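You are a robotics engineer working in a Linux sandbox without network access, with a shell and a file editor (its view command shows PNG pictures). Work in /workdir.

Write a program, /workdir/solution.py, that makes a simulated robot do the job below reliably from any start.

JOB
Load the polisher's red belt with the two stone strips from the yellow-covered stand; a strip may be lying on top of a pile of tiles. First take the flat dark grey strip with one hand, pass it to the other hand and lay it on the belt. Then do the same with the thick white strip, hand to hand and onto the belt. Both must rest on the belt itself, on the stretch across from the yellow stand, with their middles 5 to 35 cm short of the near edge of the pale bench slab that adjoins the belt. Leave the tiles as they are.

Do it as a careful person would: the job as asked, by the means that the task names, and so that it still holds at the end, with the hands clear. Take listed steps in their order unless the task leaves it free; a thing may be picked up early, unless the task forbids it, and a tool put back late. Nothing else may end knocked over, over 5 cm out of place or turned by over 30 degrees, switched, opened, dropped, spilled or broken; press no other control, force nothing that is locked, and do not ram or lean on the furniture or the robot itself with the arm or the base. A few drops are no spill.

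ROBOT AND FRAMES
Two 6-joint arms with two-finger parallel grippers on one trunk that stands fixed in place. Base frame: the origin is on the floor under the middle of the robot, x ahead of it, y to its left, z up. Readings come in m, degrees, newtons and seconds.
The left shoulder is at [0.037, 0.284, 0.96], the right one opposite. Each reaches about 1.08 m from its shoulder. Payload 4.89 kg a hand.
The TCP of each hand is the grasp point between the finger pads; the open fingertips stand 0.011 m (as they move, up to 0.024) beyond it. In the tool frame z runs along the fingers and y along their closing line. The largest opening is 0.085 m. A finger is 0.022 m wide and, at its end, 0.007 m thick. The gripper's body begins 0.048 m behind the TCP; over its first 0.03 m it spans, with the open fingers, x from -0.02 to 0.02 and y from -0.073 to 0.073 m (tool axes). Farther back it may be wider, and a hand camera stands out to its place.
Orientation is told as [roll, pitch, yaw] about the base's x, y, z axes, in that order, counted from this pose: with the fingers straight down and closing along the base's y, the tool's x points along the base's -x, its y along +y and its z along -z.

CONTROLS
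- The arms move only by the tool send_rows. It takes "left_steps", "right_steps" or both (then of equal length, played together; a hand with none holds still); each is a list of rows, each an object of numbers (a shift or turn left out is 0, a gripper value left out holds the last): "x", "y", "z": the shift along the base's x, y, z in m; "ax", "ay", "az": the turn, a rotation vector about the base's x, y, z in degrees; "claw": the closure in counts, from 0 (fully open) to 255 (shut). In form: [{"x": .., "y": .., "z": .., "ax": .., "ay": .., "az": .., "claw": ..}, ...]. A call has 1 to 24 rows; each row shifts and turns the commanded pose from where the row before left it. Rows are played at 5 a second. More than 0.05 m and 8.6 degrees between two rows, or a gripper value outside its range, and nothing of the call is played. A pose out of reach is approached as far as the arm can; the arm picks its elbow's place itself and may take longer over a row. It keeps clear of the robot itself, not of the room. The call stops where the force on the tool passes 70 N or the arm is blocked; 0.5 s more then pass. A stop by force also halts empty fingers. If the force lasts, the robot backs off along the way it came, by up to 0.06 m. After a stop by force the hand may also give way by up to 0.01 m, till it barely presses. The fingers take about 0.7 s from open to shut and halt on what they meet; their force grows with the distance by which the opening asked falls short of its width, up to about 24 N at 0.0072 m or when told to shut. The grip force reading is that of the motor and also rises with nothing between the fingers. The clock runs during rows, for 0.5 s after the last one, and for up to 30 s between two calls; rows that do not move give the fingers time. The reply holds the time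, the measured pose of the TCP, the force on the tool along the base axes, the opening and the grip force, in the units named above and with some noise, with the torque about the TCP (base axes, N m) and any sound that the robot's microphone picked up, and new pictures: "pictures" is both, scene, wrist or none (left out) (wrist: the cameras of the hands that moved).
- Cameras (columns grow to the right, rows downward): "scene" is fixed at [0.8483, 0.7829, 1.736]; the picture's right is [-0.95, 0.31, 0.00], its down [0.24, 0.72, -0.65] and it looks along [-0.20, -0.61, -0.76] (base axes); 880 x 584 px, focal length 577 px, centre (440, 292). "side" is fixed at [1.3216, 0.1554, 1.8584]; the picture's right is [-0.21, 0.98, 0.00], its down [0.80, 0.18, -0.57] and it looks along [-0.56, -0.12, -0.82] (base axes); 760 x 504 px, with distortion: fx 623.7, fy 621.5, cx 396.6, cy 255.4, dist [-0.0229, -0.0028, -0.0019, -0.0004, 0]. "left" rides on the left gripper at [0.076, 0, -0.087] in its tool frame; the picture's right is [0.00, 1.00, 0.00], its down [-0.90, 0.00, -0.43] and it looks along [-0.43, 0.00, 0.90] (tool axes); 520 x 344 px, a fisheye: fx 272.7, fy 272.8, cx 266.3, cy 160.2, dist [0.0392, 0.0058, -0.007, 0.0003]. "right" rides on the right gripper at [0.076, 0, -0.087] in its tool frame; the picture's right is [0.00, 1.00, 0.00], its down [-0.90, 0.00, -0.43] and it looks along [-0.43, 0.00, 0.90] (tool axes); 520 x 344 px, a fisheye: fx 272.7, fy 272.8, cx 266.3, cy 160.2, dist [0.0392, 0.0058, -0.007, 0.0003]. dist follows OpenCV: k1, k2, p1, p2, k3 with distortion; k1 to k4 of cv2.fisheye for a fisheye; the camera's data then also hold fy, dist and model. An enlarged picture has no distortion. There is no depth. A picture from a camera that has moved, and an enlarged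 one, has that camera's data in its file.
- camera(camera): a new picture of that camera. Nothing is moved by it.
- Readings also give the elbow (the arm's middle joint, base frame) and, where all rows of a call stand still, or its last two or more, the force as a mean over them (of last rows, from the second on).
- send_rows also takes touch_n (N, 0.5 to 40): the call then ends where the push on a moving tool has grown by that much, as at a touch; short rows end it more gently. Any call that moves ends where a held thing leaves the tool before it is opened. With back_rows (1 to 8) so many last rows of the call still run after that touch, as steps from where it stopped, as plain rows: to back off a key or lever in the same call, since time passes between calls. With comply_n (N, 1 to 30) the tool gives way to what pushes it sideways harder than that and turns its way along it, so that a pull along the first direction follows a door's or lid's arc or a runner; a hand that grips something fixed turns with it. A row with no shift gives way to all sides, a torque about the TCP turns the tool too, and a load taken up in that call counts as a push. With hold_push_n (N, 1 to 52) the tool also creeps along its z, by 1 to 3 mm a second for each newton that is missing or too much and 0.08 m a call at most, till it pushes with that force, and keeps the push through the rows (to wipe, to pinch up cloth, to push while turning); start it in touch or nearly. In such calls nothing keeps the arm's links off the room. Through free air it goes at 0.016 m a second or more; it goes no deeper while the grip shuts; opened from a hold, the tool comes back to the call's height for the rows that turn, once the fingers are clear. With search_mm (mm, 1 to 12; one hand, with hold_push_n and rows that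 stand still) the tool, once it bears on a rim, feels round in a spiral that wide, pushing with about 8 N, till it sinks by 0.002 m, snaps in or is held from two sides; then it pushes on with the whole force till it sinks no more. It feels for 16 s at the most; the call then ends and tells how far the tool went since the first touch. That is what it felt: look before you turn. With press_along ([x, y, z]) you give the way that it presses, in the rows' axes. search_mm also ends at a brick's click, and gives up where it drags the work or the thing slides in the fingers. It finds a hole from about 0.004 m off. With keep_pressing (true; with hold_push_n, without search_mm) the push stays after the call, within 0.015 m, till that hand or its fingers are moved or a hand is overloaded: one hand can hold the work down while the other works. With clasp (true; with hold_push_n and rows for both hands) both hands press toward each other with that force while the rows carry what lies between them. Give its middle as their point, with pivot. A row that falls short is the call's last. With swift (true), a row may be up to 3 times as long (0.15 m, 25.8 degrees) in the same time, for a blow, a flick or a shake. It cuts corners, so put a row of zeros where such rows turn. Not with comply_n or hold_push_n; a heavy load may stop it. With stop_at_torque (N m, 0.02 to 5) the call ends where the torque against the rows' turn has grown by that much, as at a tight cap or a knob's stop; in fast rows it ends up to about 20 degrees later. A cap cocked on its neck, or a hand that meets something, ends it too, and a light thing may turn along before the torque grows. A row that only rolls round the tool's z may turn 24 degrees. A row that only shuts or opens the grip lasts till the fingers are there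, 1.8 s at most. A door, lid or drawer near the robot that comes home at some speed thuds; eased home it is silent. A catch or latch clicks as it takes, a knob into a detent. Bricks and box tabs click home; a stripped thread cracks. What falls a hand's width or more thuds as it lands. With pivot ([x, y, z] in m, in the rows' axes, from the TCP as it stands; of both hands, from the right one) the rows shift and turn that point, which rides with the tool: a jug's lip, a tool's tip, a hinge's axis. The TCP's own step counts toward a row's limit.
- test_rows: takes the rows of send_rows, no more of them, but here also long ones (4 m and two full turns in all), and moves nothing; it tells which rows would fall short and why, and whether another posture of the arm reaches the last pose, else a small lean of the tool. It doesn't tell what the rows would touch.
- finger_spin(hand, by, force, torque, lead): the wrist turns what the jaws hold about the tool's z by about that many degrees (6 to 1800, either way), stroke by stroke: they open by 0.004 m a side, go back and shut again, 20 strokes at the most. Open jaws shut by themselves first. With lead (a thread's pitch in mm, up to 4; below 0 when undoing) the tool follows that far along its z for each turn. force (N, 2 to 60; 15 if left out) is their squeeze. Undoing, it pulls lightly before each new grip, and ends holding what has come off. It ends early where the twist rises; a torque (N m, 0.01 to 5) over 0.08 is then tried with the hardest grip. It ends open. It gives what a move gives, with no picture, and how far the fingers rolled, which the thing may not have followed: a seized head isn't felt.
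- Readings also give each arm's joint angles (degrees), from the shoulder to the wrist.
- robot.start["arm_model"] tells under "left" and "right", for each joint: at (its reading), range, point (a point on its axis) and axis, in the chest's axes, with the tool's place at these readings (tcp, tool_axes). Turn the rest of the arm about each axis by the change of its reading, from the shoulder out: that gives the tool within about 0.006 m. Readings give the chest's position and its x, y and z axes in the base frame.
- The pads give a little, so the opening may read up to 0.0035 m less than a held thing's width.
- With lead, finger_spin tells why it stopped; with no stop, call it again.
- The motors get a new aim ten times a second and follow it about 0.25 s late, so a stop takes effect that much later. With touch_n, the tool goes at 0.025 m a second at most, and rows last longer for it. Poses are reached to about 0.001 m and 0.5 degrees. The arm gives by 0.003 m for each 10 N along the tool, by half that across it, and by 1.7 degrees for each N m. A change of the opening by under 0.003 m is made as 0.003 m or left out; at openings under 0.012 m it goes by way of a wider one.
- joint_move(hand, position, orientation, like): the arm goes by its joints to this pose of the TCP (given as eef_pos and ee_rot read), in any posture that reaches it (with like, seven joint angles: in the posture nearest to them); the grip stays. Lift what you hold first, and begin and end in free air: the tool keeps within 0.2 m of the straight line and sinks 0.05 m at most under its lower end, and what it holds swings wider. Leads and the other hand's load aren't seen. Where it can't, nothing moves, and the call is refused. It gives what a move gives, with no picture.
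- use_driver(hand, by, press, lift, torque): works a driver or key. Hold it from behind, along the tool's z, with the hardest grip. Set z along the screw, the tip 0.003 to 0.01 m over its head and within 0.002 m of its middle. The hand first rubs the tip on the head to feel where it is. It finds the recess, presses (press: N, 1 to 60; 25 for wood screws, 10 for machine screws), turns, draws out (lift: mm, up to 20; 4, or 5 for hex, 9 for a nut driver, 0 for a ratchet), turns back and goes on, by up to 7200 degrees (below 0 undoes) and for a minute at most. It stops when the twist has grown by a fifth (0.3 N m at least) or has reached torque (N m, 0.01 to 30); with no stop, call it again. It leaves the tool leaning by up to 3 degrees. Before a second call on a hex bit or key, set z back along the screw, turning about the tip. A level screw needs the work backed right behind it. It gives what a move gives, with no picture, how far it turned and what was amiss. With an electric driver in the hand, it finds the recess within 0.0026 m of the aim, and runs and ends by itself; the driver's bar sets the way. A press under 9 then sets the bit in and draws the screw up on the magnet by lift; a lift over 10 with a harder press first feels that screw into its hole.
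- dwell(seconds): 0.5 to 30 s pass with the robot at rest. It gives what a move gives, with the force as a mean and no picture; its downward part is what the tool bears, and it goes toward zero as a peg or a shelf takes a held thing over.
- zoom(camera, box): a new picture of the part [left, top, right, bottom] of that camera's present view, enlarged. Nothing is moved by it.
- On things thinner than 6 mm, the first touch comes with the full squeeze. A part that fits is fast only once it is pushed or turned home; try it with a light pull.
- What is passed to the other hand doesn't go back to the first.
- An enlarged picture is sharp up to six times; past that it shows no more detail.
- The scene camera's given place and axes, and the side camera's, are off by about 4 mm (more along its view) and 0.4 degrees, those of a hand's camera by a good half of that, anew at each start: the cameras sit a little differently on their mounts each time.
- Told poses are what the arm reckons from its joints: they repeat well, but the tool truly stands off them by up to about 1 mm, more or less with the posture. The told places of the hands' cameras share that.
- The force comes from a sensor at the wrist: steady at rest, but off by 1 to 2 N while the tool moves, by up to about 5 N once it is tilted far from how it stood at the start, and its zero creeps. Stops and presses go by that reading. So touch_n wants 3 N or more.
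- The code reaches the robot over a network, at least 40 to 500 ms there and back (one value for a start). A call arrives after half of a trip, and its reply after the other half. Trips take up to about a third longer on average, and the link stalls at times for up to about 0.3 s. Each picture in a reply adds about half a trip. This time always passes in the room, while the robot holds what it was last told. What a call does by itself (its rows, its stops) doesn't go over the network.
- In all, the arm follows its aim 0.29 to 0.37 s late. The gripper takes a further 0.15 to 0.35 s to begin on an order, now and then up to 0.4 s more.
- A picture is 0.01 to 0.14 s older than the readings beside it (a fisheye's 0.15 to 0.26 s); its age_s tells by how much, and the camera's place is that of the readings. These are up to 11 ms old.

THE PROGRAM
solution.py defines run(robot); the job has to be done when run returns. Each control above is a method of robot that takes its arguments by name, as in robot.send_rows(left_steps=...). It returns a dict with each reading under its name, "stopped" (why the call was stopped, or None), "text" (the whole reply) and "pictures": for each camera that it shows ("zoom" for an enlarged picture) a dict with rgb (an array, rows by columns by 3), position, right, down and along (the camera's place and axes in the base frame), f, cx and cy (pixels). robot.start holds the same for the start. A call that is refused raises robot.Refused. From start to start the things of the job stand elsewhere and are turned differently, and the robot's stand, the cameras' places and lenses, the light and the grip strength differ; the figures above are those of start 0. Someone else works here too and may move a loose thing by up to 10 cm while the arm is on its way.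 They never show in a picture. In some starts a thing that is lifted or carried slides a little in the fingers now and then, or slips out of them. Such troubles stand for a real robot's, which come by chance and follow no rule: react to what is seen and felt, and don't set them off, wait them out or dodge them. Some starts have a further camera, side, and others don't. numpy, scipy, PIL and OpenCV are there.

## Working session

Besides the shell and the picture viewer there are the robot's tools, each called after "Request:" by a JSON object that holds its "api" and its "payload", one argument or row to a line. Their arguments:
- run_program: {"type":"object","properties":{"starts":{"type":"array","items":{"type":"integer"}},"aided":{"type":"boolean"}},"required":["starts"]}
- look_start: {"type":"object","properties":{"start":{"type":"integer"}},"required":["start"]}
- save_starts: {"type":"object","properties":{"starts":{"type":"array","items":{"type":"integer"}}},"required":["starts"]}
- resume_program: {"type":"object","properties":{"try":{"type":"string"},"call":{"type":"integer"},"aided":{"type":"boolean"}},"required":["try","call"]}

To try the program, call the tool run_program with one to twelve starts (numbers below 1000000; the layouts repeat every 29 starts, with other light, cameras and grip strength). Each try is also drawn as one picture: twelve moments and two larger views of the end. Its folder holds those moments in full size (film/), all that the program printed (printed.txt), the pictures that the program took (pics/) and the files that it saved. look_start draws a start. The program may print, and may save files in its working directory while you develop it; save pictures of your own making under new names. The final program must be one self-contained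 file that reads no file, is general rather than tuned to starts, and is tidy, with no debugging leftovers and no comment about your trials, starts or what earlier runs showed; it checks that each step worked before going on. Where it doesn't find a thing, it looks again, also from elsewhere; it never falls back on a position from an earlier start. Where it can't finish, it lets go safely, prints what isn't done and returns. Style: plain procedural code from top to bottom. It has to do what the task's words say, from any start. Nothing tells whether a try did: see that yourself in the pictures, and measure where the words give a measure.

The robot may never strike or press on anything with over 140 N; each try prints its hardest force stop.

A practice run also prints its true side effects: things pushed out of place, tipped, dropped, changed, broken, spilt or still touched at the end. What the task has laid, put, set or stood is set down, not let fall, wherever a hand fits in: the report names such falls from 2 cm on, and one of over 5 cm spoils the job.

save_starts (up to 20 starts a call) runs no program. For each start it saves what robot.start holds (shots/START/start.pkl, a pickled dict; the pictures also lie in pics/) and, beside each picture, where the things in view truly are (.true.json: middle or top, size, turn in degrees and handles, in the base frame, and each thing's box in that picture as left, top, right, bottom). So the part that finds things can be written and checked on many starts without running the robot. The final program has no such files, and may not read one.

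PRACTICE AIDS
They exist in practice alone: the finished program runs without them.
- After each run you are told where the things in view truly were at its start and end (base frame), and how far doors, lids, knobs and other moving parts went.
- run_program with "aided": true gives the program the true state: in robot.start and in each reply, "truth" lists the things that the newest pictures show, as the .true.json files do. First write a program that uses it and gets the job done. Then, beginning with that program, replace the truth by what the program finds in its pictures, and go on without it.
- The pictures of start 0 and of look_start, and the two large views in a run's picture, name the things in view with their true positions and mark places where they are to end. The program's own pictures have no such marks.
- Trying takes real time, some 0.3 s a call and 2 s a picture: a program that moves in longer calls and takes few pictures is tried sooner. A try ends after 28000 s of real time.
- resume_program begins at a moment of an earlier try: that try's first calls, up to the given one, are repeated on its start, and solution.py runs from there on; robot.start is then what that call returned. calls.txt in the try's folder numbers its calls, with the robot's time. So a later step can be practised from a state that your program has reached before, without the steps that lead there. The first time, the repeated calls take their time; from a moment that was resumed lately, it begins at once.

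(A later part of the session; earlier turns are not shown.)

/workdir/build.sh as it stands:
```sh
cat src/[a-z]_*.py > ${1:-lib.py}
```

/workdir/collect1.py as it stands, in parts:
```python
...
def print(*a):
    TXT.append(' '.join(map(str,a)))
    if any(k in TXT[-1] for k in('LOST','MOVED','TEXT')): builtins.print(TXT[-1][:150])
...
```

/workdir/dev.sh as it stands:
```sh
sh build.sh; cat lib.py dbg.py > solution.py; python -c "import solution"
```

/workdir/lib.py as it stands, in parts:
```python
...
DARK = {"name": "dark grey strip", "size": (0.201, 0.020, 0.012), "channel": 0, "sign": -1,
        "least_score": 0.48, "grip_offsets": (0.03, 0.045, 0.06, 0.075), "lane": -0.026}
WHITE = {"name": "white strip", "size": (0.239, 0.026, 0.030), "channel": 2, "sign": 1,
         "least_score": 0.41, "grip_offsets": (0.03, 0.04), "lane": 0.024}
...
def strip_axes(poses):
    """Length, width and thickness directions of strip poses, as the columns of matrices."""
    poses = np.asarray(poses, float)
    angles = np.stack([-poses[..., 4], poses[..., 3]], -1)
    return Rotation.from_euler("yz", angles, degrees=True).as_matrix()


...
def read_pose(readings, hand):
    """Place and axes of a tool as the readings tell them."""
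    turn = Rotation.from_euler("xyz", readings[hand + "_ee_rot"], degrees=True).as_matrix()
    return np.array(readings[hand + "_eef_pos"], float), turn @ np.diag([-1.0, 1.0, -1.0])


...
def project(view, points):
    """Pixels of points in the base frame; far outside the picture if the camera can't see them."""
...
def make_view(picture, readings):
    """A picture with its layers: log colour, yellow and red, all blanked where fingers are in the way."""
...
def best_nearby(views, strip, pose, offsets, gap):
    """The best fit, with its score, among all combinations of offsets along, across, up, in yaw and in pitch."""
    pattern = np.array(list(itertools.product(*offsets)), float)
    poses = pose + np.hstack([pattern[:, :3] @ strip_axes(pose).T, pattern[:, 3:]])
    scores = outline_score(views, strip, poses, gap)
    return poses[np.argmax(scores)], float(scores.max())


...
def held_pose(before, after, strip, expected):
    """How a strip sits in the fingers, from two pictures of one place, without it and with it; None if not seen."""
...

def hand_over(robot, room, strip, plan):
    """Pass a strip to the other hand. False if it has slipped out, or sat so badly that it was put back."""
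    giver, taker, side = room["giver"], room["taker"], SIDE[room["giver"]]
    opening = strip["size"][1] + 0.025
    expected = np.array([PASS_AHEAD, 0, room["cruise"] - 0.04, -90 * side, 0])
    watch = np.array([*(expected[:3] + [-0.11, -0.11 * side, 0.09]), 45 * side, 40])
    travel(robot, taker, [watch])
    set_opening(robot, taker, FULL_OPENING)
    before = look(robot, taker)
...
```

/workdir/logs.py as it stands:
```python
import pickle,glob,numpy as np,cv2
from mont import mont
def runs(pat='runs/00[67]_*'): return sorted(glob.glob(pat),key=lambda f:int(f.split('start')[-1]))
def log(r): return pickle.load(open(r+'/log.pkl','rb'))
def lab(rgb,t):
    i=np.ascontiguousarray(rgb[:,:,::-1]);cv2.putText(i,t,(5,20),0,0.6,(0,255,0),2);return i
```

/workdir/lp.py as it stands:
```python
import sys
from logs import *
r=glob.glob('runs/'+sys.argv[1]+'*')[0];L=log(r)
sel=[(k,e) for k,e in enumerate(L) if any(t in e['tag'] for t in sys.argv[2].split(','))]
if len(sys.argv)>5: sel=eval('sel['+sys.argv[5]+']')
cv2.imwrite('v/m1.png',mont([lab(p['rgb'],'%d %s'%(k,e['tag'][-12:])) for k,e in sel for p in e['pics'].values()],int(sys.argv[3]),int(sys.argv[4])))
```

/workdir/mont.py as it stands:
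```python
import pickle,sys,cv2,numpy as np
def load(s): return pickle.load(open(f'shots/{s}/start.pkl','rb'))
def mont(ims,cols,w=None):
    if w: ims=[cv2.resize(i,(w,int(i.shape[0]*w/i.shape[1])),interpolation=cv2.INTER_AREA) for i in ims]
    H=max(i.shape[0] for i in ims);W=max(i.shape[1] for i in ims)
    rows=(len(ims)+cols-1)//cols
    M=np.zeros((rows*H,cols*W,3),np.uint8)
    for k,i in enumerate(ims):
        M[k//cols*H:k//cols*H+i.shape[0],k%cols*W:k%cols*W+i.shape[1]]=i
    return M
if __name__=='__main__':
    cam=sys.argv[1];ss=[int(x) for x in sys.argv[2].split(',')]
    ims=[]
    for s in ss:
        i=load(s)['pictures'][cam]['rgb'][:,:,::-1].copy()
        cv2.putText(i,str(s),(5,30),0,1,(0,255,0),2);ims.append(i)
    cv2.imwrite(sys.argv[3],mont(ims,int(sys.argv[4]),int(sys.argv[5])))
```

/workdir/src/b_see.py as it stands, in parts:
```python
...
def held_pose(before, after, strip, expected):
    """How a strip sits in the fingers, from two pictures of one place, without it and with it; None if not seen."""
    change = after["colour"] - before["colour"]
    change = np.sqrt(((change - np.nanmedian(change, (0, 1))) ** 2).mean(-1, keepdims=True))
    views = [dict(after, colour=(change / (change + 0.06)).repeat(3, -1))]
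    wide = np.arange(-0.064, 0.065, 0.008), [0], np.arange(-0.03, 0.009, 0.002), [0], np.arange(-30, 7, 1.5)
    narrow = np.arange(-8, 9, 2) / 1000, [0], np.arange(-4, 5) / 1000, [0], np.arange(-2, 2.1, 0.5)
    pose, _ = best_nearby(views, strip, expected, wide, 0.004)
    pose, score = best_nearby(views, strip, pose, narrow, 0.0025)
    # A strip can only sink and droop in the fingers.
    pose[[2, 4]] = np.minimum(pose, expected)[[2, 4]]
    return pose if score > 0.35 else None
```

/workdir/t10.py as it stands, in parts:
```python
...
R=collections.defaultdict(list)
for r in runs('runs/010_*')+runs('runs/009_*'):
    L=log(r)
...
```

Request:
{"api": "run_program", "payload": {
  "starts": [52,53,54,55,56,57,58,59,60,61,62,63],
  "aided": true
}}

```text
start 52: the program ran to its end; ended at 229 s after 130 calls; force stops 0; side effects: none; picture: runs/011_start52/film.png
truly, at the start (base frame, m): broken stone strip middle [0.693, 0.42, 0.806], turned -83.0 degrees; start of the belt top [0.8, -0.406, 0.83], turned -90.0 degrees; stone strip middle [0.869, 0.415, 0.984], turned 0.0 degrees; raw tile middle [0.868, 0.421, 0.964], turned -85.0 degrees; raw tile middle [0.877, 0.42, 0.954], turned -87.0 degrees; raw tile middle [0.873, 0.422, 0.944], turned -88.0 degrees; raw tile middle [0.871, 0.423, 0.934], turned -87.0 degrees
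truly, at the end (base frame, m): broken stone strip middle [0.825, -0.439, 0.836], turned 0.0 degrees; start of the belt top [0.8, -0.406, 0.83], turned -90.0 degrees; stone strip middle [0.824, -0.388, 0.845], turned -180.0 degrees
truly, parts that move: far guide roller turns from 0 (shut) to 360 (open) degrees: 0 at the start, 0 to 0 on the way, 0 at the end; near guide roller turns from 0 (shut) to 360 (open) degrees: 0 at the start, 0 to 0 on the way, 0 at the end
Both strips lie on the belt.

start 53: the program ran to its end; ended at 349 s after 156 calls; force stops 0; side effects: none; picture: runs/011_start53/film.png
truly, at the start (base frame, m): broken stone strip middle [0.707, 0.397, 0.806], turned -86.0 degrees; start of the belt top [0.8, -0.406, 0.83], turned -90.0 degrees; stone strip middle [0.869, 0.415, 0.984], turned 0.0 degrees
truly, at the end (base frame, m): broken stone strip middle [0.825, -0.443, 0.836], turned 0.0 degrees; start of the belt top [0.8, -0.406, 0.83], turned -90.0 degrees; stone strip middle [0.828, -0.393, 0.845], turned -180.0 degrees
truly, parts that move: far guide roller turns from 0 (shut) to 360 (open) degrees: 0 at the start, 0 to 0 on the way, 0 at the end; near guide roller turns from 0 (shut) to 360 (open) degrees: 0 at the start, 0 to 0 on the way, 0 at the end
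Both strips lie on the belt.

start 54: the program ran to its end; ended at 248 s after 129 calls; force stops 0; side effects: none; picture: runs/011_start54/film.png
truly, at the start (base frame, m): broken stone strip middle [0.674, 0.435, 0.806], turned 77.0 degrees; start of the belt top [0.8, -0.406, 0.83], turned -90.0 degrees; stone strip middle [0.869, 0.415, 0.984], turned 0.0 degrees; raw tile middle [0.868, 0.422, 0.964], turned -85.0 degrees; raw tile middle [0.877, 0.42, 0.954], turned -87.0 degrees
truly, at the end (base frame, m): broken stone strip middle [0.824, -0.44, 0.836], turned 180.0 degrees; start of the belt top [0.8, -0.406, 0.83], turned -90.0 degrees; stone strip middle [0.821, -0.389, 0.845], turned 180.0 degrees
truly, parts that move: far guide roller turns from 0 (shut) to 360 (open) degrees: 0 at the start, 0 to 0 on the way, 0 at the end; near guide roller turns from 0 (shut) to 360 (open) degrees: 0 at the start, 0 to 0 on the way, 0 at the end
Both strips lie on the belt.

start 55: the program ran to its end; ended at 224 s after 130 calls; force stops 0; side effects: none; picture: runs/011_start55/film.png
truly, at the start (base frame, m): broken stone strip middle [0.688, 0.428, 0.806], turned 92.0 degrees; start of the belt top [0.8, -0.406, 0.83], turned -90.0 degrees; stone strip middle [0.869, 0.415, 0.984], turned 0.0 degrees; raw tile middle [0.868, 0.421, 0.964], turned -85.0 degrees; raw tile middle [0.877, 0.42, 0.954], turned -87.0 degrees; raw tile middle [0.873, 0.422, 0.944], turned -88.0 degrees; raw tile middle [0.871, 0.423, 0.934], turned -87.0 degrees; raw tile middle [0.868, 0.423, 0.924], turned -88.0 degrees; raw tile middle [0.877, 0.421, 0.914], turned -88.0 degrees; raw tile middle [0.874, 0.419,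 0.904], turned -88.0 degrees; raw tile middle [0.869, 0.419, 0.894], turned -89.0 degrees; raw tile middle [0.868, 0.418, 0.884], turned -87.0 degrees; raw tile middle [0.877, 0.419, 0.874], turned -86.0 degrees; raw tile middle [0.873, 0.42, 0.864], turned -85.0 degrees; raw tile middle [0.871, 0.42, 0.854], turned -86.0 degrees; raw tile middle [0.867, 0.419, 0.845], turned -86.0 degrees
truly, at the end (base frame, m): broken stone strip middle [0.816, -0.438, 0.836], turned -180.0 degrees; start of the belt top [0.8, -0.406, 0.83], turned -90.0 degrees; stone strip middle [0.818, -0.388, 0.845], turned -180.0 degrees
truly, parts that move: far guide roller turns from 0 (shut) to 360 (open) degrees: 0 at the start, 0 to 0 on the way, 0 at the end; near guide roller turns from 0 (shut) to 360 (open) degrees: 0 at the start, 0 to 0 on the way, 0 at the end
Both strips lie on the belt.

start 56: the program ran to its end; ended at 305 s after 159 calls; force stops 0; side effects: none; picture: runs/011_start56/film.png
truly, at the start (base frame, m): broken stone strip middle [0.737, 0.394, 0.806], turned 73.0 degrees; start of the belt top [0.85, -0.406, 0.83], turned -90.0 degrees; stone strip middle [0.919, 0.415, 0.984], turned 0.0 degrees
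truly, at the end (base frame, m): broken stone strip middle [0.876, -0.441, 0.836], turned 180.0 degrees; start of the belt top [0.85, -0.406, 0.83], turned -90.0 degrees; stone strip middle [0.878, -0.389, 0.845], turned -179.0 degrees
truly, parts that move: far guide roller turns from 0 (shut) to 360 (open) degrees: 0 at the start, 0 to 0 on the way, 0 at the end; near guide roller turns from 0 (shut) to 360 (open) degrees: 0 at the start, 0 to 0 on the way, 0 at the end
Both strips lie on the belt.

start 57: the program ran to its end; ended at 252 s after 130 calls; force stops 0; side effects: none; picture: runs/011_start57/film.png
truly, at the start (base frame, m): broken stone strip middle [0.664, 0.409, 0.806], turned -98.0 degrees; start of the belt top [0.8, -0.406, 0.83], turned -90.0 degrees; stone strip middle [0.869, 0.415, 0.984], turned 0.0 degrees; raw tile middle [0.868, 0.422, 0.964], turned -85.0 degrees; raw tile middle [0.877, 0.42, 0.954], turned -87.0 degrees; raw tile middle [0.873, 0.422, 0.944], turned -88.0 degrees; raw tile middle [0.871, 0.424, 0.934], turned -87.0 degrees; raw tile middle [0.868, 0.424, 0.924], turned -88.0 degrees; raw tile middle [0.877, 0.422, 0.914], turned -88.0 degrees; raw tile middle [0.874, 0.419, 0.904], turned -87.0 degrees; raw tile middle [0.869, 0.419, 0.894], turned -89.0 degrees
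truly, at the end (base frame, m): broken stone strip middle [0.822, -0.439, 0.836], turned 0.0 degrees; start of the belt top [0.8, -0.406, 0.83], turned -90.0 degrees; stone strip middle [0.823, -0.389, 0.845], turned 180.0 degrees
truly, parts that move: far guide roller turns from 0 (shut) to 360 (open) degrees: 0 at the start, 0 to 0 on the way, 0 at the end; near guide roller turns from 0 (shut) to 360 (open) degrees: 0 at the start, 0 to 0 on the way, 0 at the end
Both strips lie on the belt.

start 58: the program ran to its end; ended at 236 s after 130 calls; force stops 0; side effects: none; picture: runs/011_start58/film.png
truly, at the start (base frame, m): broken stone strip middle [0.665, 0.429, 0.806], turned -100.0 degrees; start of the belt top [0.8, -0.406, 0.83], turned -90.0 degrees; stone strip middle [0.869, 0.415, 0.984], turned 0.0 degrees
truly, at the end (base frame, m): broken stone strip middle [0.823, -0.443, 0.836], turned 0.0 degrees; start of the belt top [0.8, -0.406, 0.83], turned -90.0 degrees; stone strip middle [0.827, -0.394, 0.845], turned 180.0 degrees
truly, parts that move: far guide roller turns from 0 (shut) to 360 (open) degrees: 0 at the start, 0 to 0 on the way, 0 at the end; near guide roller turns from 0 (shut) to 360 (open) degrees: 0 at the start, 0 to 0 on the way, 0 at the end
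Both strips lie on the belt.

start 59: the program ran to its end; ended at 232 s after 130 calls; force stops 0; side effects: none; picture: runs/011_start59/film.png
truly, at the start (base frame, m): broken stone strip middle [0.684, 0.414, 0.806], turned -99.0 degrees; start of the belt top [0.8, -0.406, 0.83], turned -90.0 degrees; stone strip middle [0.869, 0.415, 0.984], turned 0.0 degrees
truly, at the end (base frame, m): broken stone strip middle [0.825, -0.44, 0.836], turned 0.0 degrees; start of the belt top [0.8, -0.406, 0.83], turned -90.0 degrees; stone strip middle [0.822, -0.391, 0.845], turned 180.0 degrees
truly, parts that move: far guide roller turns from 0 (shut) to 360 (open) degrees: 0 at the start, 0 to 0 on the way, 0 at the end; near guide roller turns from 0 (shut) to 360 (open) degrees: 0 at the start, 0 to 0 on the way, 0 at the end
Both strips lie on the belt.

start 60: the program ran to its end; ended at 243 s after 129 calls; force stops 0; side effects: none; picture: runs/011_start60/film.png
truly, at the start (base frame, m): broken stone strip middle [0.727, 0.395, 0.806], turned 65.0 degrees; start of the belt top [0.85, -0.406, 0.83], turned -90.0 degrees; stone strip middle [0.919, 0.415, 0.984], turned 0.0 degrees
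truly, at the end (base frame, m): broken stone strip middle [0.876, -0.442, 0.836], turned 180.0 degrees; start of the belt top [0.85, -0.406, 0.83], turned -90.0 degrees; stone strip middle [0.877, -0.392, 0.845], turned 180.0 degrees
truly, parts that move: far guide roller turns from 0 (shut) to 360 (open) degrees: 0 at the start, 0 to 0 on the way, 0 at the end; near guide roller turns from 0 (shut) to 360 (open) degrees: 0 at the start, 0 to 0 on the way, 0 at the end
Both strips lie on the belt.

start 61: the program ran to its end; ended at 247 s after 128 calls; force stops 0; side effects: none; picture: runs/011_start61/film.png
truly, at the start (base frame, m): broken stone strip middle [0.755, 0.375, 0.806], turned 50.0 degrees; start of the belt top [0.85, -0.406, 0.83], turned -90.0 degrees; stone strip middle [0.919, 0.415, 0.984], turned 0.0 degrees
truly, at the end (base frame, m): broken stone strip middle [0.873, -0.442, 0.836], turned 180.0 degrees; start of the belt top [0.85, -0.406, 0.83], turned -90.0 degrees; stone strip middle [0.872, -0.392, 0.845], turned 180.0 degrees
truly, parts that move: far guide roller turns from 0 (shut) to 360 (open) degrees: 0 at the start, 0 to 0 on the way, 0 at the end; near guide roller turns from 0 (shut) to 360 (open) degrees: 0 at the start, 0 to 0 on the way, 0 at the end
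Both strips lie on the belt.

start 62: the program ran to its end; ended at 245 s after 129 calls; force stops 0; side effects: none; picture: runs/011_start62/film.png
truly, at the start (base frame, m): broken stone strip middle [0.699, 0.38, 0.806], turned 58.0 degrees; start of the belt top [0.8, -0.406, 0.83], turned -90.0 degrees; stone strip middle [0.869, 0.415, 0.984], turned 0.0 degrees
truly, at the end (base frame, m): broken stone strip middle [0.817, -0.439, 0.836], turned 180.0 degrees; start of the belt top [0.8, -0.406, 0.83], turned -90.0 degrees; stone strip middle [0.819, -0.389, 0.845], turned 179.0 degrees
truly, parts that move: far guide roller turns from 0 (shut) to 360 (open) degrees: 0 at the start, 0 to 0 on the way, 0 at the end; near guide roller turns from 0 (shut) to 360 (open) degrees: 0 at the start, 0 to 0 on the way, 0 at the end
Both strips lie on the belt.

start 63: the program ran to its end; ended at 222 s after 130 calls; force stops 0; side effects: none; picture: runs/011_start63/film.png
truly, at the start (base frame, m): broken stone strip middle [0.671, 0.383, 0.806], turned -92.0 degrees; start of the belt top [0.8, -0.406, 0.83], turned -90.0 degrees; stone strip middle [0.869, 0.415, 0.984], turned 0.0 degrees
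truly, at the end (base frame, m): broken stone strip middle [0.823, -0.441, 0.836], turned 0.0 degrees; start of the belt top [0.8, -0.406, 0.83], turned -90.0 degrees; stone strip middle [0.826, -0.391, 0.845], turned 180.0 degrees
truly, parts that move: far guide roller turns from 0 (shut) to 360 (open) degrees: 0 at the start, 0 to 0 on the way, 0 at the end; near guide roller turns from 0 (shut) to 360 (open) degrees: 0 at the start, 0 to 0 on the way, 0 at the end
Both strips lie on the belt.
```

```bash
cd /workdir; cat > st.py <<'E'
import sys,re,glob,numpy as np,collections
R=collections.defaultdict(list)
for r in sorted(glob.glob(sys.argv[1]),key=lambda f:int(f.split('start')[-1])):
    phase='stand'
    for l in open(r+'/log.txt'):
        w=l.split()
        if not w: continue
        if 'TEXT' in l or 'False' in l or 'None' in l or ('STOP' in l and 'touch' not in l): print(r[-8:],l[:210].rstrip())
        m=re.search(r'(find_strip|still_there|held_pose) (\w+) +\[(.*?)\] err (\S+) (\S+) (\S+) yaw (\S+) tilt (\S+) score (\S+)',l)
        if m:
            p=[float(x) for x in m[3].split()]
            k=(m[1],m[2],'belt' if m[1]=='find_strip' and p[1]<0 else '')
            R[k].append([float(m[i]) for i in (4,5,6,7,8,9)])
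        m=re.search(r'clear (\S+)',l)
        if m: R['clear','',''].append([float(m[1])*1000])
for k in sorted(R):
    a=np.array(R[k]);print(k,len(a),'min',a.min(0),'max',a.max(0))
E
python st.py 'runs/011_*'
```

```text
_start53   82.6 pick_up False (0.1s)
_start56   68.5   STOP send_rows stopped in row 3 (left hand): the held thing left the tool [('left', [0.7248, 0.3632, 0.8891], [-0.2, -1.5, -0.6])]
_start56   68.5   TEXT send_rows stopped in row 3 (left hand): the held thing left the tool; the commanded pose is now the measured one
_start56   75.5 pick_up False (0.1s)
('clear', '', '') 26 min [24.] max [25.]
('find_strip', 'dark', '') 14 min [-3.8  -1.   -5.   -0.5   0.    0.61] max [3.   4.2  2.   0.5  0.   0.72]
('find_strip', 'dark', 'belt') 24 min [ -4.3   -3.8  -10.    -1.     0.     0.76] max [8.7  2.   2.   0.5  0.   0.81]
('find_strip', 'white', '') 26 min [-4.2  -3.7  -6.   -0.5   0.    0.48] max [4.5  3.7  1.   0.   0.   0.56]
('find_strip', 'white', 'belt') 12 min [ -5.9   -3.2  -10.    -0.5    0.     0.83] max [4.5  2.2  2.   0.5  0.   0.86]
('held_pose', 'dark', '') 12 min [-4.  -2.  -9.1 -1.   0.   0.6] max [6.2  1.   2.   1.   5.   0.69]
('held_pose', 'white', '') 12 min [-2.9 -1.  -5.1 -1.   0.   0.6] max [6.9  1.   1.2  0.   4.   0.64]
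('still_there', 'dark', '') 14 min [-16.7   -2.4   -5.    -1.     0.     0.68] max [4.7  3.   2.   0.5  0.   0.79]
('still_there', 'white', '') 12 min [-3.2  -2.7  -6.   -0.5   0.    0.67] max [5.4 3.5 1.  0.  0.  0.7]
```

View /workdir/runs/011_start56/film.png

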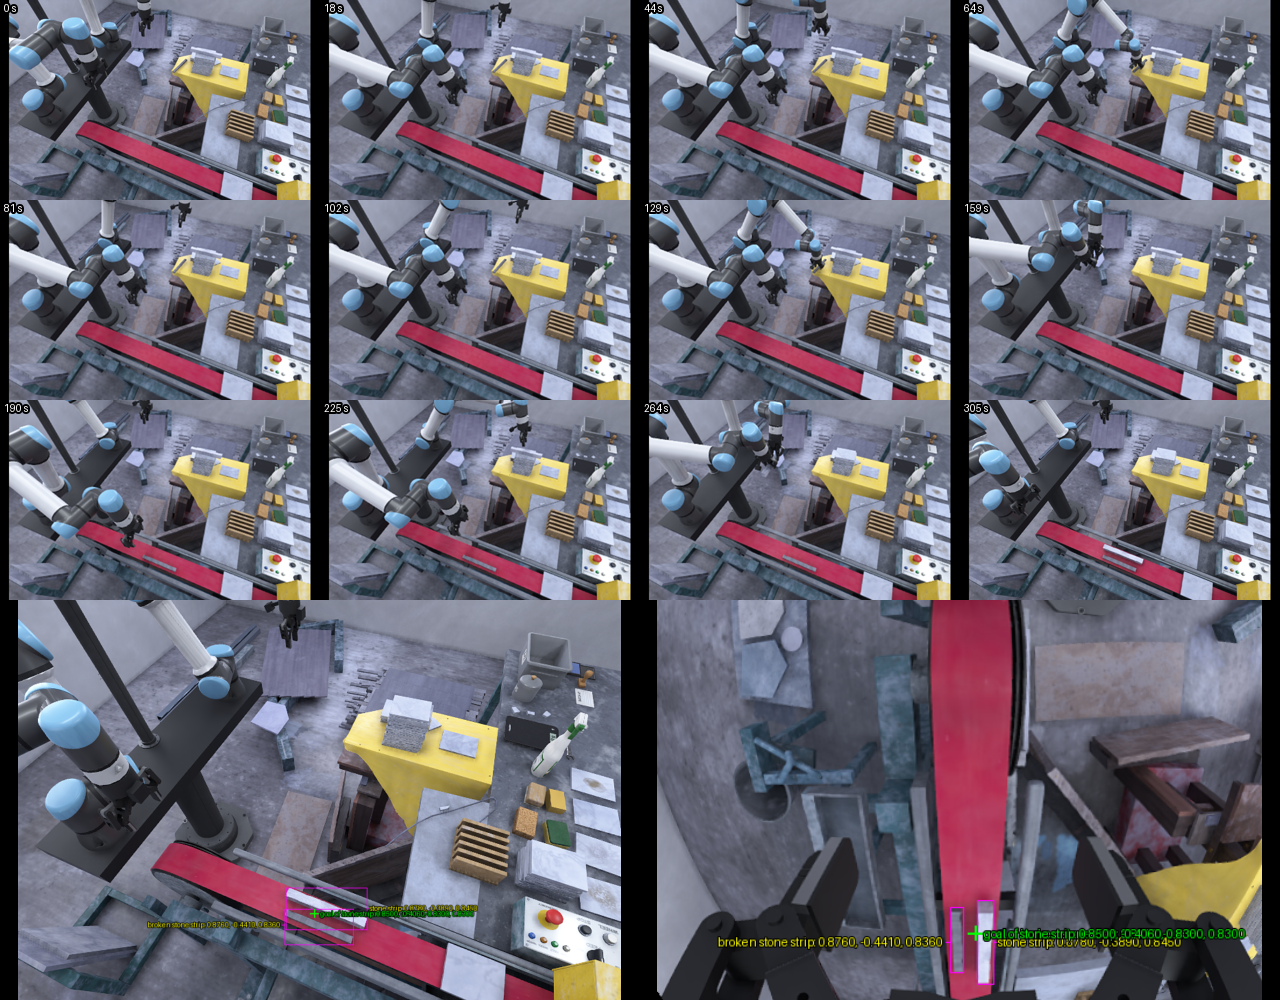

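```bash
cd /workdir; sed -n 5,32p runs/011_start56/log.txt | cut -c1-190; echo; sed -n 7,24p runs/011_start53/log.txt | cut -c1-190; grep -H "held_pose dark" runs/011_*/log.txt | cut -c1-140;  grep -H "measure_belt" runs/011_*/log.txt | cut -c1-140; python lp.py 011_start56 search_stand,pick_up 5 384 0:10
```

```text
  16.5 set_opening left 0.085 -> 0.0852 0.1 at [ 0.81   0.38   1.139  0.1   -0.   ] (0.0s)
  29.1 update_stand near [0.687 0.479 0.806] n 759 (0.2s)
  29.1 find_strip dark  [ 0.733  0.392  0.806 73.     0.   ] err -3.3 2.9 -0.0 yaw 0.0 tilt 0 score 0.68 (3.4s)
  29.1 find_strip white [0.916 0.413 0.985 0.    0.   ] err -2.6 -1.8 1.0 yaw 0.0 tilt 0 score 0.50 (3.7s)
  29.1 plan_pick off 0.030 lean 18 grip [ 0.724  0.363  0.826 73.    18.   ] shift [0. 0.] clear 0.024 (1.5s)
  43.7 set_opening left 0.045 -> 0.0452 0.1 at [ 0.725  0.363  1.14  72.838 18.   ] (0.0s)
  57.6 still_there dark  [ 0.738  0.391  0.806 73.     0.   ] err -2.3 -2.2 -0.0 yaw 0.0 tilt 0 score 0.76 (0.0s)
  58.9   STOP send_rows stopped in row 24 (left hand): touch [('left', [0.729, 0.3629, 0.8241], [-0.4, -2.1, 0.4])]
  67.5 set_opening left 0.000 -> 0.02 23.4 at [ 0.729  0.363  0.827 72.869 18.2  ] (0.0s)
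  67.5 grip_lying planned [ 0.73   0.362  0.826 73.    18.   ] (0.0s)
  68.5   STOP send_rows stopped in row 3 (left hand): the held thing left the tool [('left', [0.7248, 0.3632, 0.8891], [-0.2, -1.5, -0.6])]
  68.5   TEXT send_rows stopped in row 3 (left hand): the held thing left the tool; the commanded pose is now the measured one
  75.5 pick_up False (0.1s)
  78.1 set_opening left 0.085 -> 0.0852 0.0 at [ 0.724  0.363  1.14  72.777 17.9  ] (0.0s)
  93.6 update_stand near [0.682 0.48  0.806] n 767 (0.1s)
  93.6 find_strip dark  [ 0.731  0.388  0.806 77.     0.   ] err -3.6 2.7 -0.0 yaw 0.0 tilt 0 score 0.68 (3.0s)
  93.6 find_strip white [0.917 0.413 0.983 0.    0.   ] err -1.6 -2.5 -1.0 yaw 0.0 tilt 0 score 0.51 (3.2s)
  93.6 plan_pick off 0.030 lean 18 grip [ 0.724  0.359  0.826 77.    18.   ] shift [0. 0.] clear 0.025 (1.3s)
 108.2 set_opening left 0.045 -> 0.0452 0.1 at [ 0.723  0.36   1.139 77.    18.2  ] (0.0s)
 121.9 still_there dark  [ 0.736  0.388  0.806 76.5    0.   ] err -2.7 -2.4 -0.0 yaw -0.5 tilt 0 score 0.77 (0.0s)
 123.2   STOP send_rows stopped in row 24 (left hand): touch [('left', [0.7287, 0.3581, 0.8242], [0.4, -1.8, 0.5])]
 132.0 set_opening left 0.000 -> 0.02 23.8 at [ 0.729  0.358  0.827 76.6   17.6  ] (0.0s)
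 132.0 grip_lying planned [ 0.729  0.359  0.826 76.5   18.   ] (0.0s)
 137.9 pick_up True (0.1s)
 142.1 set_opening right 0.085 -> 0.0852 0.1 at [ 0.41  -0.11   1.19  44.728 39.9  ] (0.0s)
 150.3 held_pose dark  [  0.52   -0.01    1.095 -90.      0.   ] err 4.9 1.0 -0.9 yaw 0.0 tilt 2 score 0.63 (0.1s)
 155.4 set_opening right 0.045 -> 0.0452 0.0 at [ 0.519 -0.062  1.179 90.131 18.2  ] (0.0s)
 161.5 set_opening right 0.000 -> 0.02 24.2 at [ 0.52  -0.039  1.112 90.169 17.8  ] (0.0s)

  38.4 find_strip dark  [ 0.705  0.397  0.804 94.5    0.   ] err 0.0 2.2 -2.0 yaw 0.5 tilt 0 score 0.72 (3.2s)
  38.4 find_strip white [0.866 0.415 0.983 0.    0.   ] err -2.7 -0.2 -1.0 yaw 0.0 tilt 0 score 0.50 (3.2s)
  38.4 plan_pick off 0.075 lean 18 grip [ 0.711  0.322  0.824 94.5   18.   ] shift [0. 0.] clear 0.025 (1.4s)
  54.8 set_opening left 0.045 -> 0.0451 0.0 at [ 0.709  0.324  1.13  94.431 17.8  ] (0.0s)
  69.4 still_there dark  [ 0.707  0.394  0.804 94.5    0.   ] err -3.0 0.1 -2.0 yaw 0.5 tilt 0 score 0.79 (0.0s)
  71.3   STOP send_rows stopped in row 19 (left hand): touch [('left', [0.7138, 0.3191, 0.836], [1.3, -2.1, 1.0])]
  76.2 grip_lying planned [ 0.713  0.319  0.824 94.5   18.   ] (0.0s)
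  82.6 pick_up False (0.1s)
  85.3 set_opening left 0.085 -> 0.0852 0.0 at [ 0.711  0.322  1.13  94.4   17.7  ] (0.0s)
 103.0 update_stand near [0.639 0.479 0.804] n 656 (0.2s)
 103.0 find_strip dark  [ 0.678  0.41   0.804 94.     0.   ] err -0.6 2.0 -2.0 yaw 0.0 tilt 0 score 0.67 (2.9s)
 103.0 find_strip white [0.868 0.415 0.983 0.    0.   ] err -1.5 -0.3 -1.0 yaw 0.0 tilt 0 score 0.50 (3.1s)
 103.0 plan_pick off 0.045 lean 18 grip [ 0.681  0.365  0.824 94.    18.   ] shift [0. 0.] clear 0.024 (1.3s)
 118.1 set_opening left 0.045 -> 0.0451 0.0 at [ 0.682  0.365  1.131 94.    18.   ] (0.0s)
 132.7 still_there dark  [ 0.68   0.408  0.804 94.     0.   ] err -2.6 0.1 -2.0 yaw 0.0 tilt 0 score 0.72 (0.0s)
 134.6   STOP send_rows stopped in row 23 (left hand): touch [('left', [0.6839, 0.3638, 0.824], [1.0, -2.5, 0.8])]
 144.2 set_opening left 0.000 -> 0.0199 24.9 at [ 0.684  0.364  0.827 94.    18.   ] (0.0s)
 144.2 grip_lying planned [ 0.683  0.364  0.824 94.    18.   ] (0.0s)
runs/011_start52/log.txt:  83.5 held_pose dark  [  0.52    0.006   1.096 -90.     -3.   ] err 0.1 -1.0 -0.1 yaw 0.0 tilt 3 score 0.69 (0.2s)
runs/011_start53/log.txt: 167.6 held_pose dark  [  0.52   -0.002   1.09  -90.      0.   ] err 1.0 -1.0 2.0 yaw 0.0 tilt 0 score 0.66 (0.2s)
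runs/011_start54/log.txt:  90.9 held_pose dark  [  0.52   -0.002   1.09  -90.      0.   ] err 3.0 -2.0 0.0 yaw -1.0 tilt 1 score 0.68 (0.2s)
runs/011_start55/log.txt:  87.0 held_pose dark  [  0.52    0.002   1.091 -90.     -4.   ] err -4.0 -1.0 -3.1 yaw -1.0 tilt 5 score 0.67 (0.2
runs/011_start56/log.txt: 150.3 held_pose dark  [  0.52   -0.01    1.095 -90.      0.   ] err 4.9 1.0 -0.9 yaw 0.0 tilt 2 score 0.63 (0.1s)
runs/011_start57/log.txt:  93.0 held_pose dark  [  0.52    0.      1.107 -90.      0.   ] err -0.2 -1.0 -2.0 yaw 0.0 tilt 0 score 0.61 (0.1s
runs/011_start58/log.txt:  88.0 held_pose dark  [  0.52   -0.018   1.087 -90.      0.   ] err 3.0 -0.0 -2.0 yaw 0.0 tilt 0 score 0.69 (0.2s)
runs/011_start59/log.txt:  86.3 held_pose dark  [  0.52    0.      1.099 -90.      0.   ] err -0.0 0.0 -0.0 yaw 0.0 tilt 0 score 0.66 (0.2s)
runs/011_start60/log.txt:  87.0 held_pose dark  [  0.52   -0.006   1.087 -90.      0.   ] err 6.2 -0.0 -9.1 yaw 0.0 tilt 3 score 0.60 (0.2s)
runs/011_start61/log.txt:  88.8 held_pose dark  [  0.52   -0.008   1.079 -90.      0.   ] err 2.1 -0.0 -9.0 yaw 0.0 tilt 0 score 0.61 (0.2s)
runs/011_start62/log.txt:  91.7 held_pose dark  [  0.52    0.004   1.097 -90.      0.   ] err -2.0 0.0 -3.0 yaw 0.0 tilt 0 score 0.67 (0.1s)
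runs/011_start63/log.txt:  82.6 held_pose dark  [  0.52   -0.      1.097 -90.      0.   ] err 1.0 -0.0 -1.0 yaw 1.0 tilt 0 score 0.68 (0.2s)
runs/011_start52/log.txt:  12.1 measure_belt edge [ 1.035 -0.412  0.824] yaw 0.1 (0.2s)
runs/011_start53/log.txt:  18.0 measure_belt edge [ 1.037 -0.417  0.83 ] yaw -0.2 (0.2s)
runs/011_start54/log.txt:  14.9 measure_belt edge [ 1.03  -0.414  0.826] yaw -0.1 (0.3s)
runs/011_start55/log.txt:  13.3 measure_belt edge [ 1.03  -0.412  0.82 ] yaw -0.0 (0.3s)
runs/011_start56/log.txt:  13.9 measure_belt edge [ 1.082 -0.414  0.832] yaw 0.1 (0.2s)
runs/011_start57/log.txt:  15.0 measure_belt edge [ 1.033 -0.414  0.826] yaw -0.2 (0.2s)
runs/011_start58/log.txt:  13.8 measure_belt edge [ 1.031 -0.419  0.824] yaw -0.3 (0.2s)
runs/011_start59/log.txt:  13.4 measure_belt edge [ 1.034 -0.416  0.83 ] yaw -0.4 (0.3s)
runs/011_start60/log.txt:  14.2 measure_belt edge [ 1.08  -0.418  0.83 ] yaw -0.4 (0.2s)
runs/011_start61/log.txt:  15.1 measure_belt edge [ 1.08  -0.416  0.824] yaw -0.1 (0.2s)
runs/011_start62/log.txt:  14.4 measure_belt edge [ 1.029 -0.412  0.824] yaw -0.0 (0.2s)
runs/011_start63/log.txt:  12.0 measure_belt edge [ 1.032 -0.415  0.828] yaw -0.1 (0.3s)
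```

View /workdir/v/m1.png

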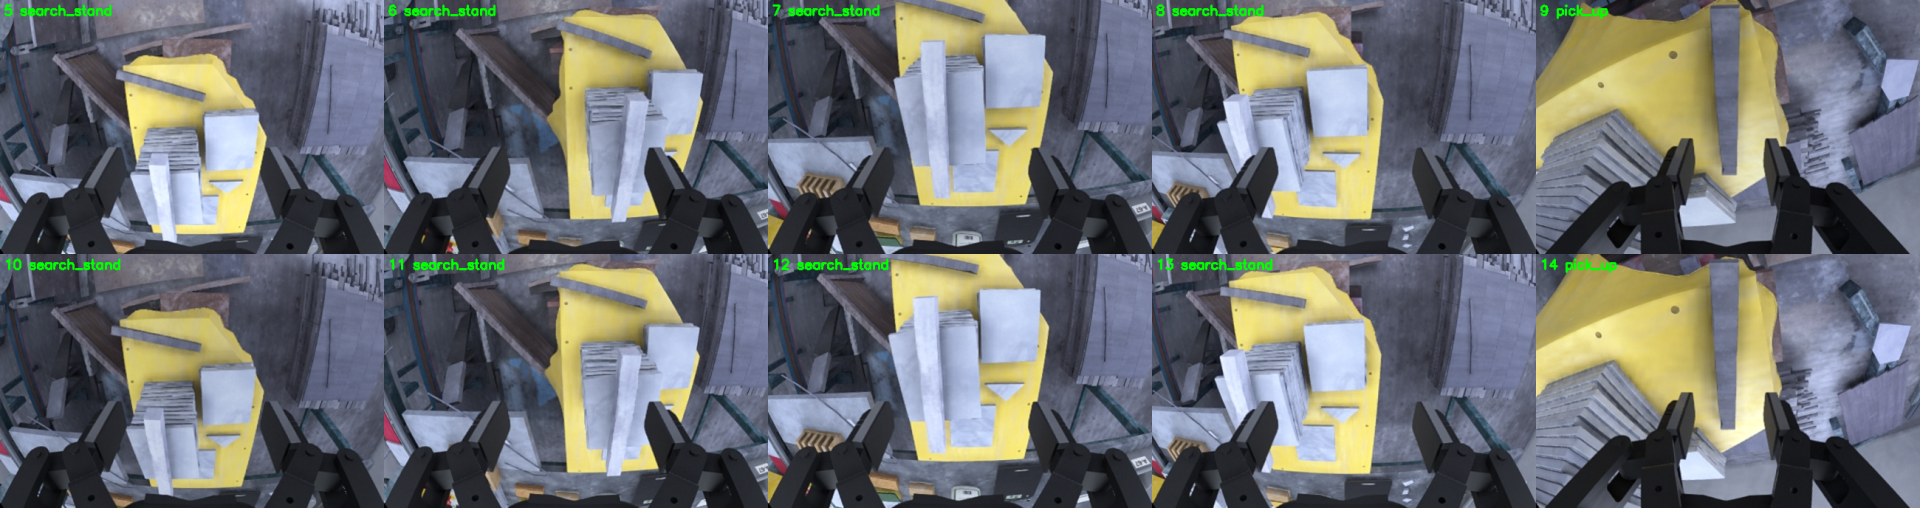

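```bash
cd /workdir; cat > t12.py <<'E'
from logs import *
from lib import *
import sys
ims=[]
for name in sys.argv[1:]:
    L=log('runs/'+name);H=[e for e in L if e['tag']=='hand_over'][:2]
    b,a=[make_view(e['pics']['right'],e['read']) for e in H]
    t=[t for t in H[1]['truth'] if t['name']=='broken stone strip'][0]
    p,_=read_pose(H[1]['read'],'right');exp=np.array([0.52,0,round(p[2]-0.09,2),-90,0])
    est=held_pose(b,a,DARK,exp);tr=np.array([*t['centre'],-90,-t['tilt']])
    ch=a['colour']-b['colour'];ch=np.sqrt(((ch-np.nanmedian(ch,(0,1)))**2).mean(-1));ch=np.nan_to_num(ch/(ch+0.06))
    for im in (a['rgb'][:,:,::-1],(ch*255).astype(np.uint8)[...,None].repeat(3,2)):
        im=cv2.resize(np.ascontiguousarray(im),None,fx=3,fy=3,interpolation=cv2.INTER_CUBIC)
        for q,c in((est,(0,0,255)),(tr,(0,255,0))):
            P=q[:3]+np.array(list(itertools.product((-1,1),repeat=3)))*np.array(DARK['size'])/2@strip_axes(q).T
            uv=(np.stack(project(a,P),1)+0.5)*3
            cv2.polylines(im,[cv2.convexHull(uv.astype(np.int32))],True,c,1)
        ims.append(im[270:660,480:1200])
cv2.imwrite('v/m1.png',mont(ims,2,720))
E
python t12.py 011_start60 011_start61 011_start59
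```

```text
(no output)
```

View /workdir/v/m1.png

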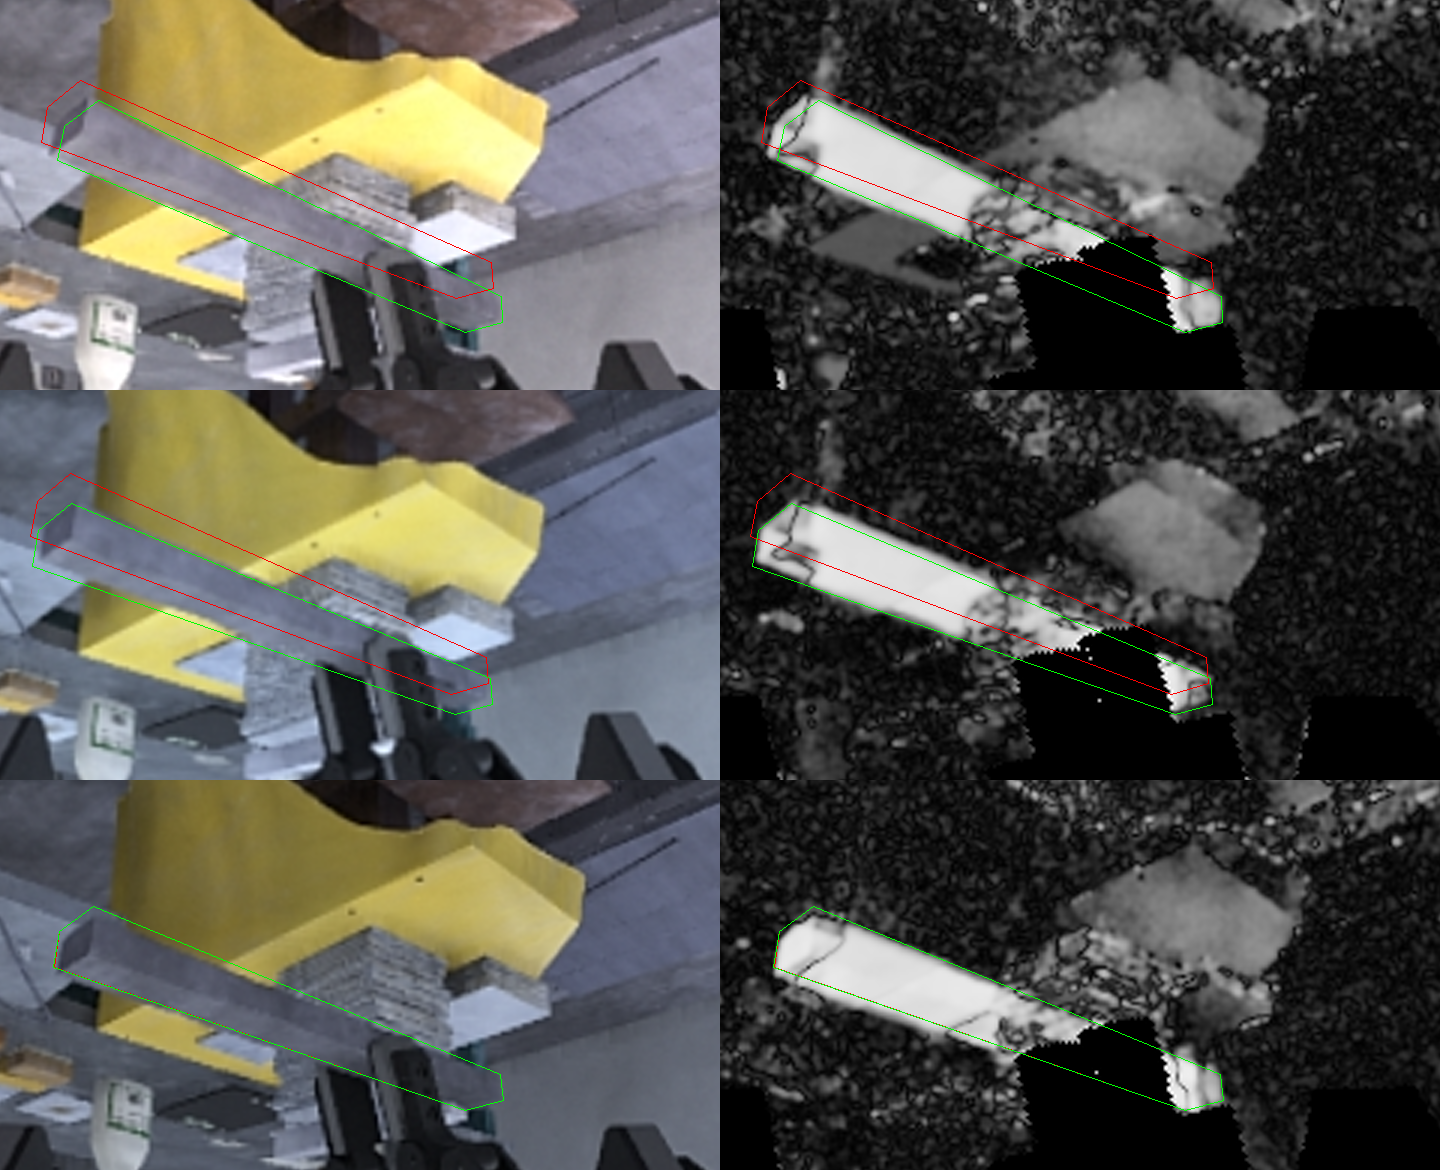

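```bash
cd /workdir; cat > t13.py <<'E'
from logs import *
from lib import *
import sys,collections
np.set_printoptions(precision=1,suppress=True,linewidth=200)
def variant(before, after, strip, expected, top, soft):
    change = after["colour"] - before["colour"]
    change = np.sqrt(((change - np.nanmedian(change, (0, 1))) ** 2).mean(-1, keepdims=True))
    views = [dict(after, colour=(change / (change + soft)).repeat(3, -1))]
    wide = np.arange(-0.064, 0.065, 0.008), [0], np.arange(-0.03, 0.005, 0.002), [0], np.arange(-30, top, 1.5)
    narrow = np.arange(-8, 9, 2) / 1000, [0], np.arange(-3, 4) / 1000, [0], np.arange(-1, 1.1, 0.5)
    pose, _ = best_nearby(views, strip, expected, wide, 0.004)
    return best_nearby(views, strip, pose, narrow, 0.0025)
D=[]
for r in runs('runs/010_*')+runs('runs/011_*')+runs('runs/012_*'):
    L=log(r);H=[e for e in L if e['tag']=='hand_over']
    for k,(strip,n) in enumerate(((DARK,'broken stone strip'),(WHITE,'stone strip'))):
        E=H[2*k:2*k+2]
        b,a=[make_view(e['pics']['right'],e['read']) for e in E]
        t=[t for t in E[1]['truth'] if t['name']==n][0]
        p,_=read_pose(E[1]['read'],'right');exp=np.array([0.52,0,round(p[2]-0.09,2),-90,0])
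        D.append((r,b,a,strip,exp,np.array([*t['centre'],-90,-t['tilt']])))
def at(p,y): return p[2]+(p[1]-y)*np.tan(np.radians(p[4]))
for name,f in [('old',lambda *a:(held_pose(*a),0))]+[('top %s soft %s'%(t,s),lambda *a,t=t,s=s:variant(*a,t,s)) for t in (7,0.1) for s in (0.06,0.12,0.2)]:
    R=collections.defaultdict(list)
    for r,b,a,strip,exp,tr in D:
        p,s=f(b,a,strip,exp);y=p[1]-0.03
        R[strip['name'][:5]].append([(p[1]-tr[1])*1000,(at(p,y)-at(tr,y))*1000,p[4]-tr[4],s*100])
    print(name,*[(k,np.min(v,0),np.max(v,0),np.std(v,0)[1].round(1)) for k,v in R.items()])
E
python t13.py | sed 's/array//g; s/np.float64//g'
```

```text
old ('dark ', ([-6.2, -9. , -2. ,  0. ]), ([4.2, 2.5, 4. , 0. ]), (2.8)) ('white', ([-6.9, -7.1, -2.5,  0. ]), ([3. , 1.6, 2. , 0. ]), (2.0))
top 7 soft 0.06 ('dark ', ([-6.2, -7.6, -2. , 57.4]), ([ 4.2,  4. ,  8. , 70.5]), (2.6)) ('white', ([-6.9, -5.8, -3.5, 60. ]), ([ 3. ,  3.9,  3. , 64. ]), (2.4))
top 7 soft 0.12 ('dark ', ([-6.2, -5.8, -2. , 57.4]), ([ 4.2,  4. ,  7. , 69.3]), (2.4)) ('white', ([-7. , -5.8, -3.5, 59.6]), ([ 3. ,  3.2,  2.5, 63.6]), (2.4))
top 7 soft 0.2 ('dark ', ([-6.2, -5.8, -2. , 53.7]), ([ 4.2,  2.5,  7. , 67.3]), (2.2)) ('white', ([-6. , -5.1, -3.5, 58.4]), ([ 3. ,  3.2,  2.5, 62.9]), (2.3))
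top 0.1 soft 0.06 ('dark ', ([-6. , -5.2, -2. , 60.5]), ([ 4.2,  4. ,  4.5, 70.5]), (2.1)) ('white', ([-7. , -5.5, -3.5, 60. ]), ([ 3. ,  3.9,  2. , 64. ]), (2.4))
top 0.1 soft 0.12 ('dark ', ([-6. , -5.4, -2. , 58.8]), ([ 4.2,  4. ,  4.5, 69.3]), (2.0)) ('white', ([-7. , -4.5, -3.5, 59.6]), ([ 3. ,  3.2,  2. , 63.6]), (2.3))
top 0.1 soft 0.2 ('dark ', ([-6. , -5.4, -2. , 56.2]), ([ 4.2,  4. ,  4.5, 67.3]), (2.0)) ('white', ([-7. , -4.5, -3.5, 58.4]), ([ 3. ,  3.2,  2. , 62.9]), (2.2))
```

```bash
cd /workdir; python - <<'E'
s=open('src/b_see.py').read()
i=s.index('    views = [dict(after, colour=(change / (change + 0.06))')
s=s[:i]+'''    views = [dict(after, colour=(change / (change + 0.12)).repeat(3, -1))]
    # A strip can only sink and droop in the fingers.
    wide = np.arange(-8, 9) * 0.008, [0], np.arange(-15, 1) * 0.002, [0], np.arange(-20, 1) * 1.5
    narrow = np.arange(-4, 5) * 0.002, [0], np.arange(-3, 4) * 0.001, [0], np.arange(-2, 3) * 0.5
    pose, _ = best_nearby(views, strip, expected, wide, 0.004)
    pose, score = best_nearby(views, strip, pose, narrow, 0.0025)
    pose[[2, 4]] = np.minimum(pose, expected)[[2, 4]]
    return pose if score > 0.35 else None
'''
open('src/b_see.py','w').write(s)
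E
sh dev.sh; sed -i 's/for t in (7,0.1) for s in (0.06,0.12,0.2)/for t in () for s in ()/' t13.py; python t13.py | sed 's/array//g; s/np.float64//g'
```

```text
old ('dark ', ([-6. , -5.6, -2. ,  0. ]), ([4.2, 2.5, 4. , 0. ]), (1.8)) ('white', ([-8., -5., -1.,  0.]), ([3. , 1.6, 2. , 0. ]), (1.7))
```

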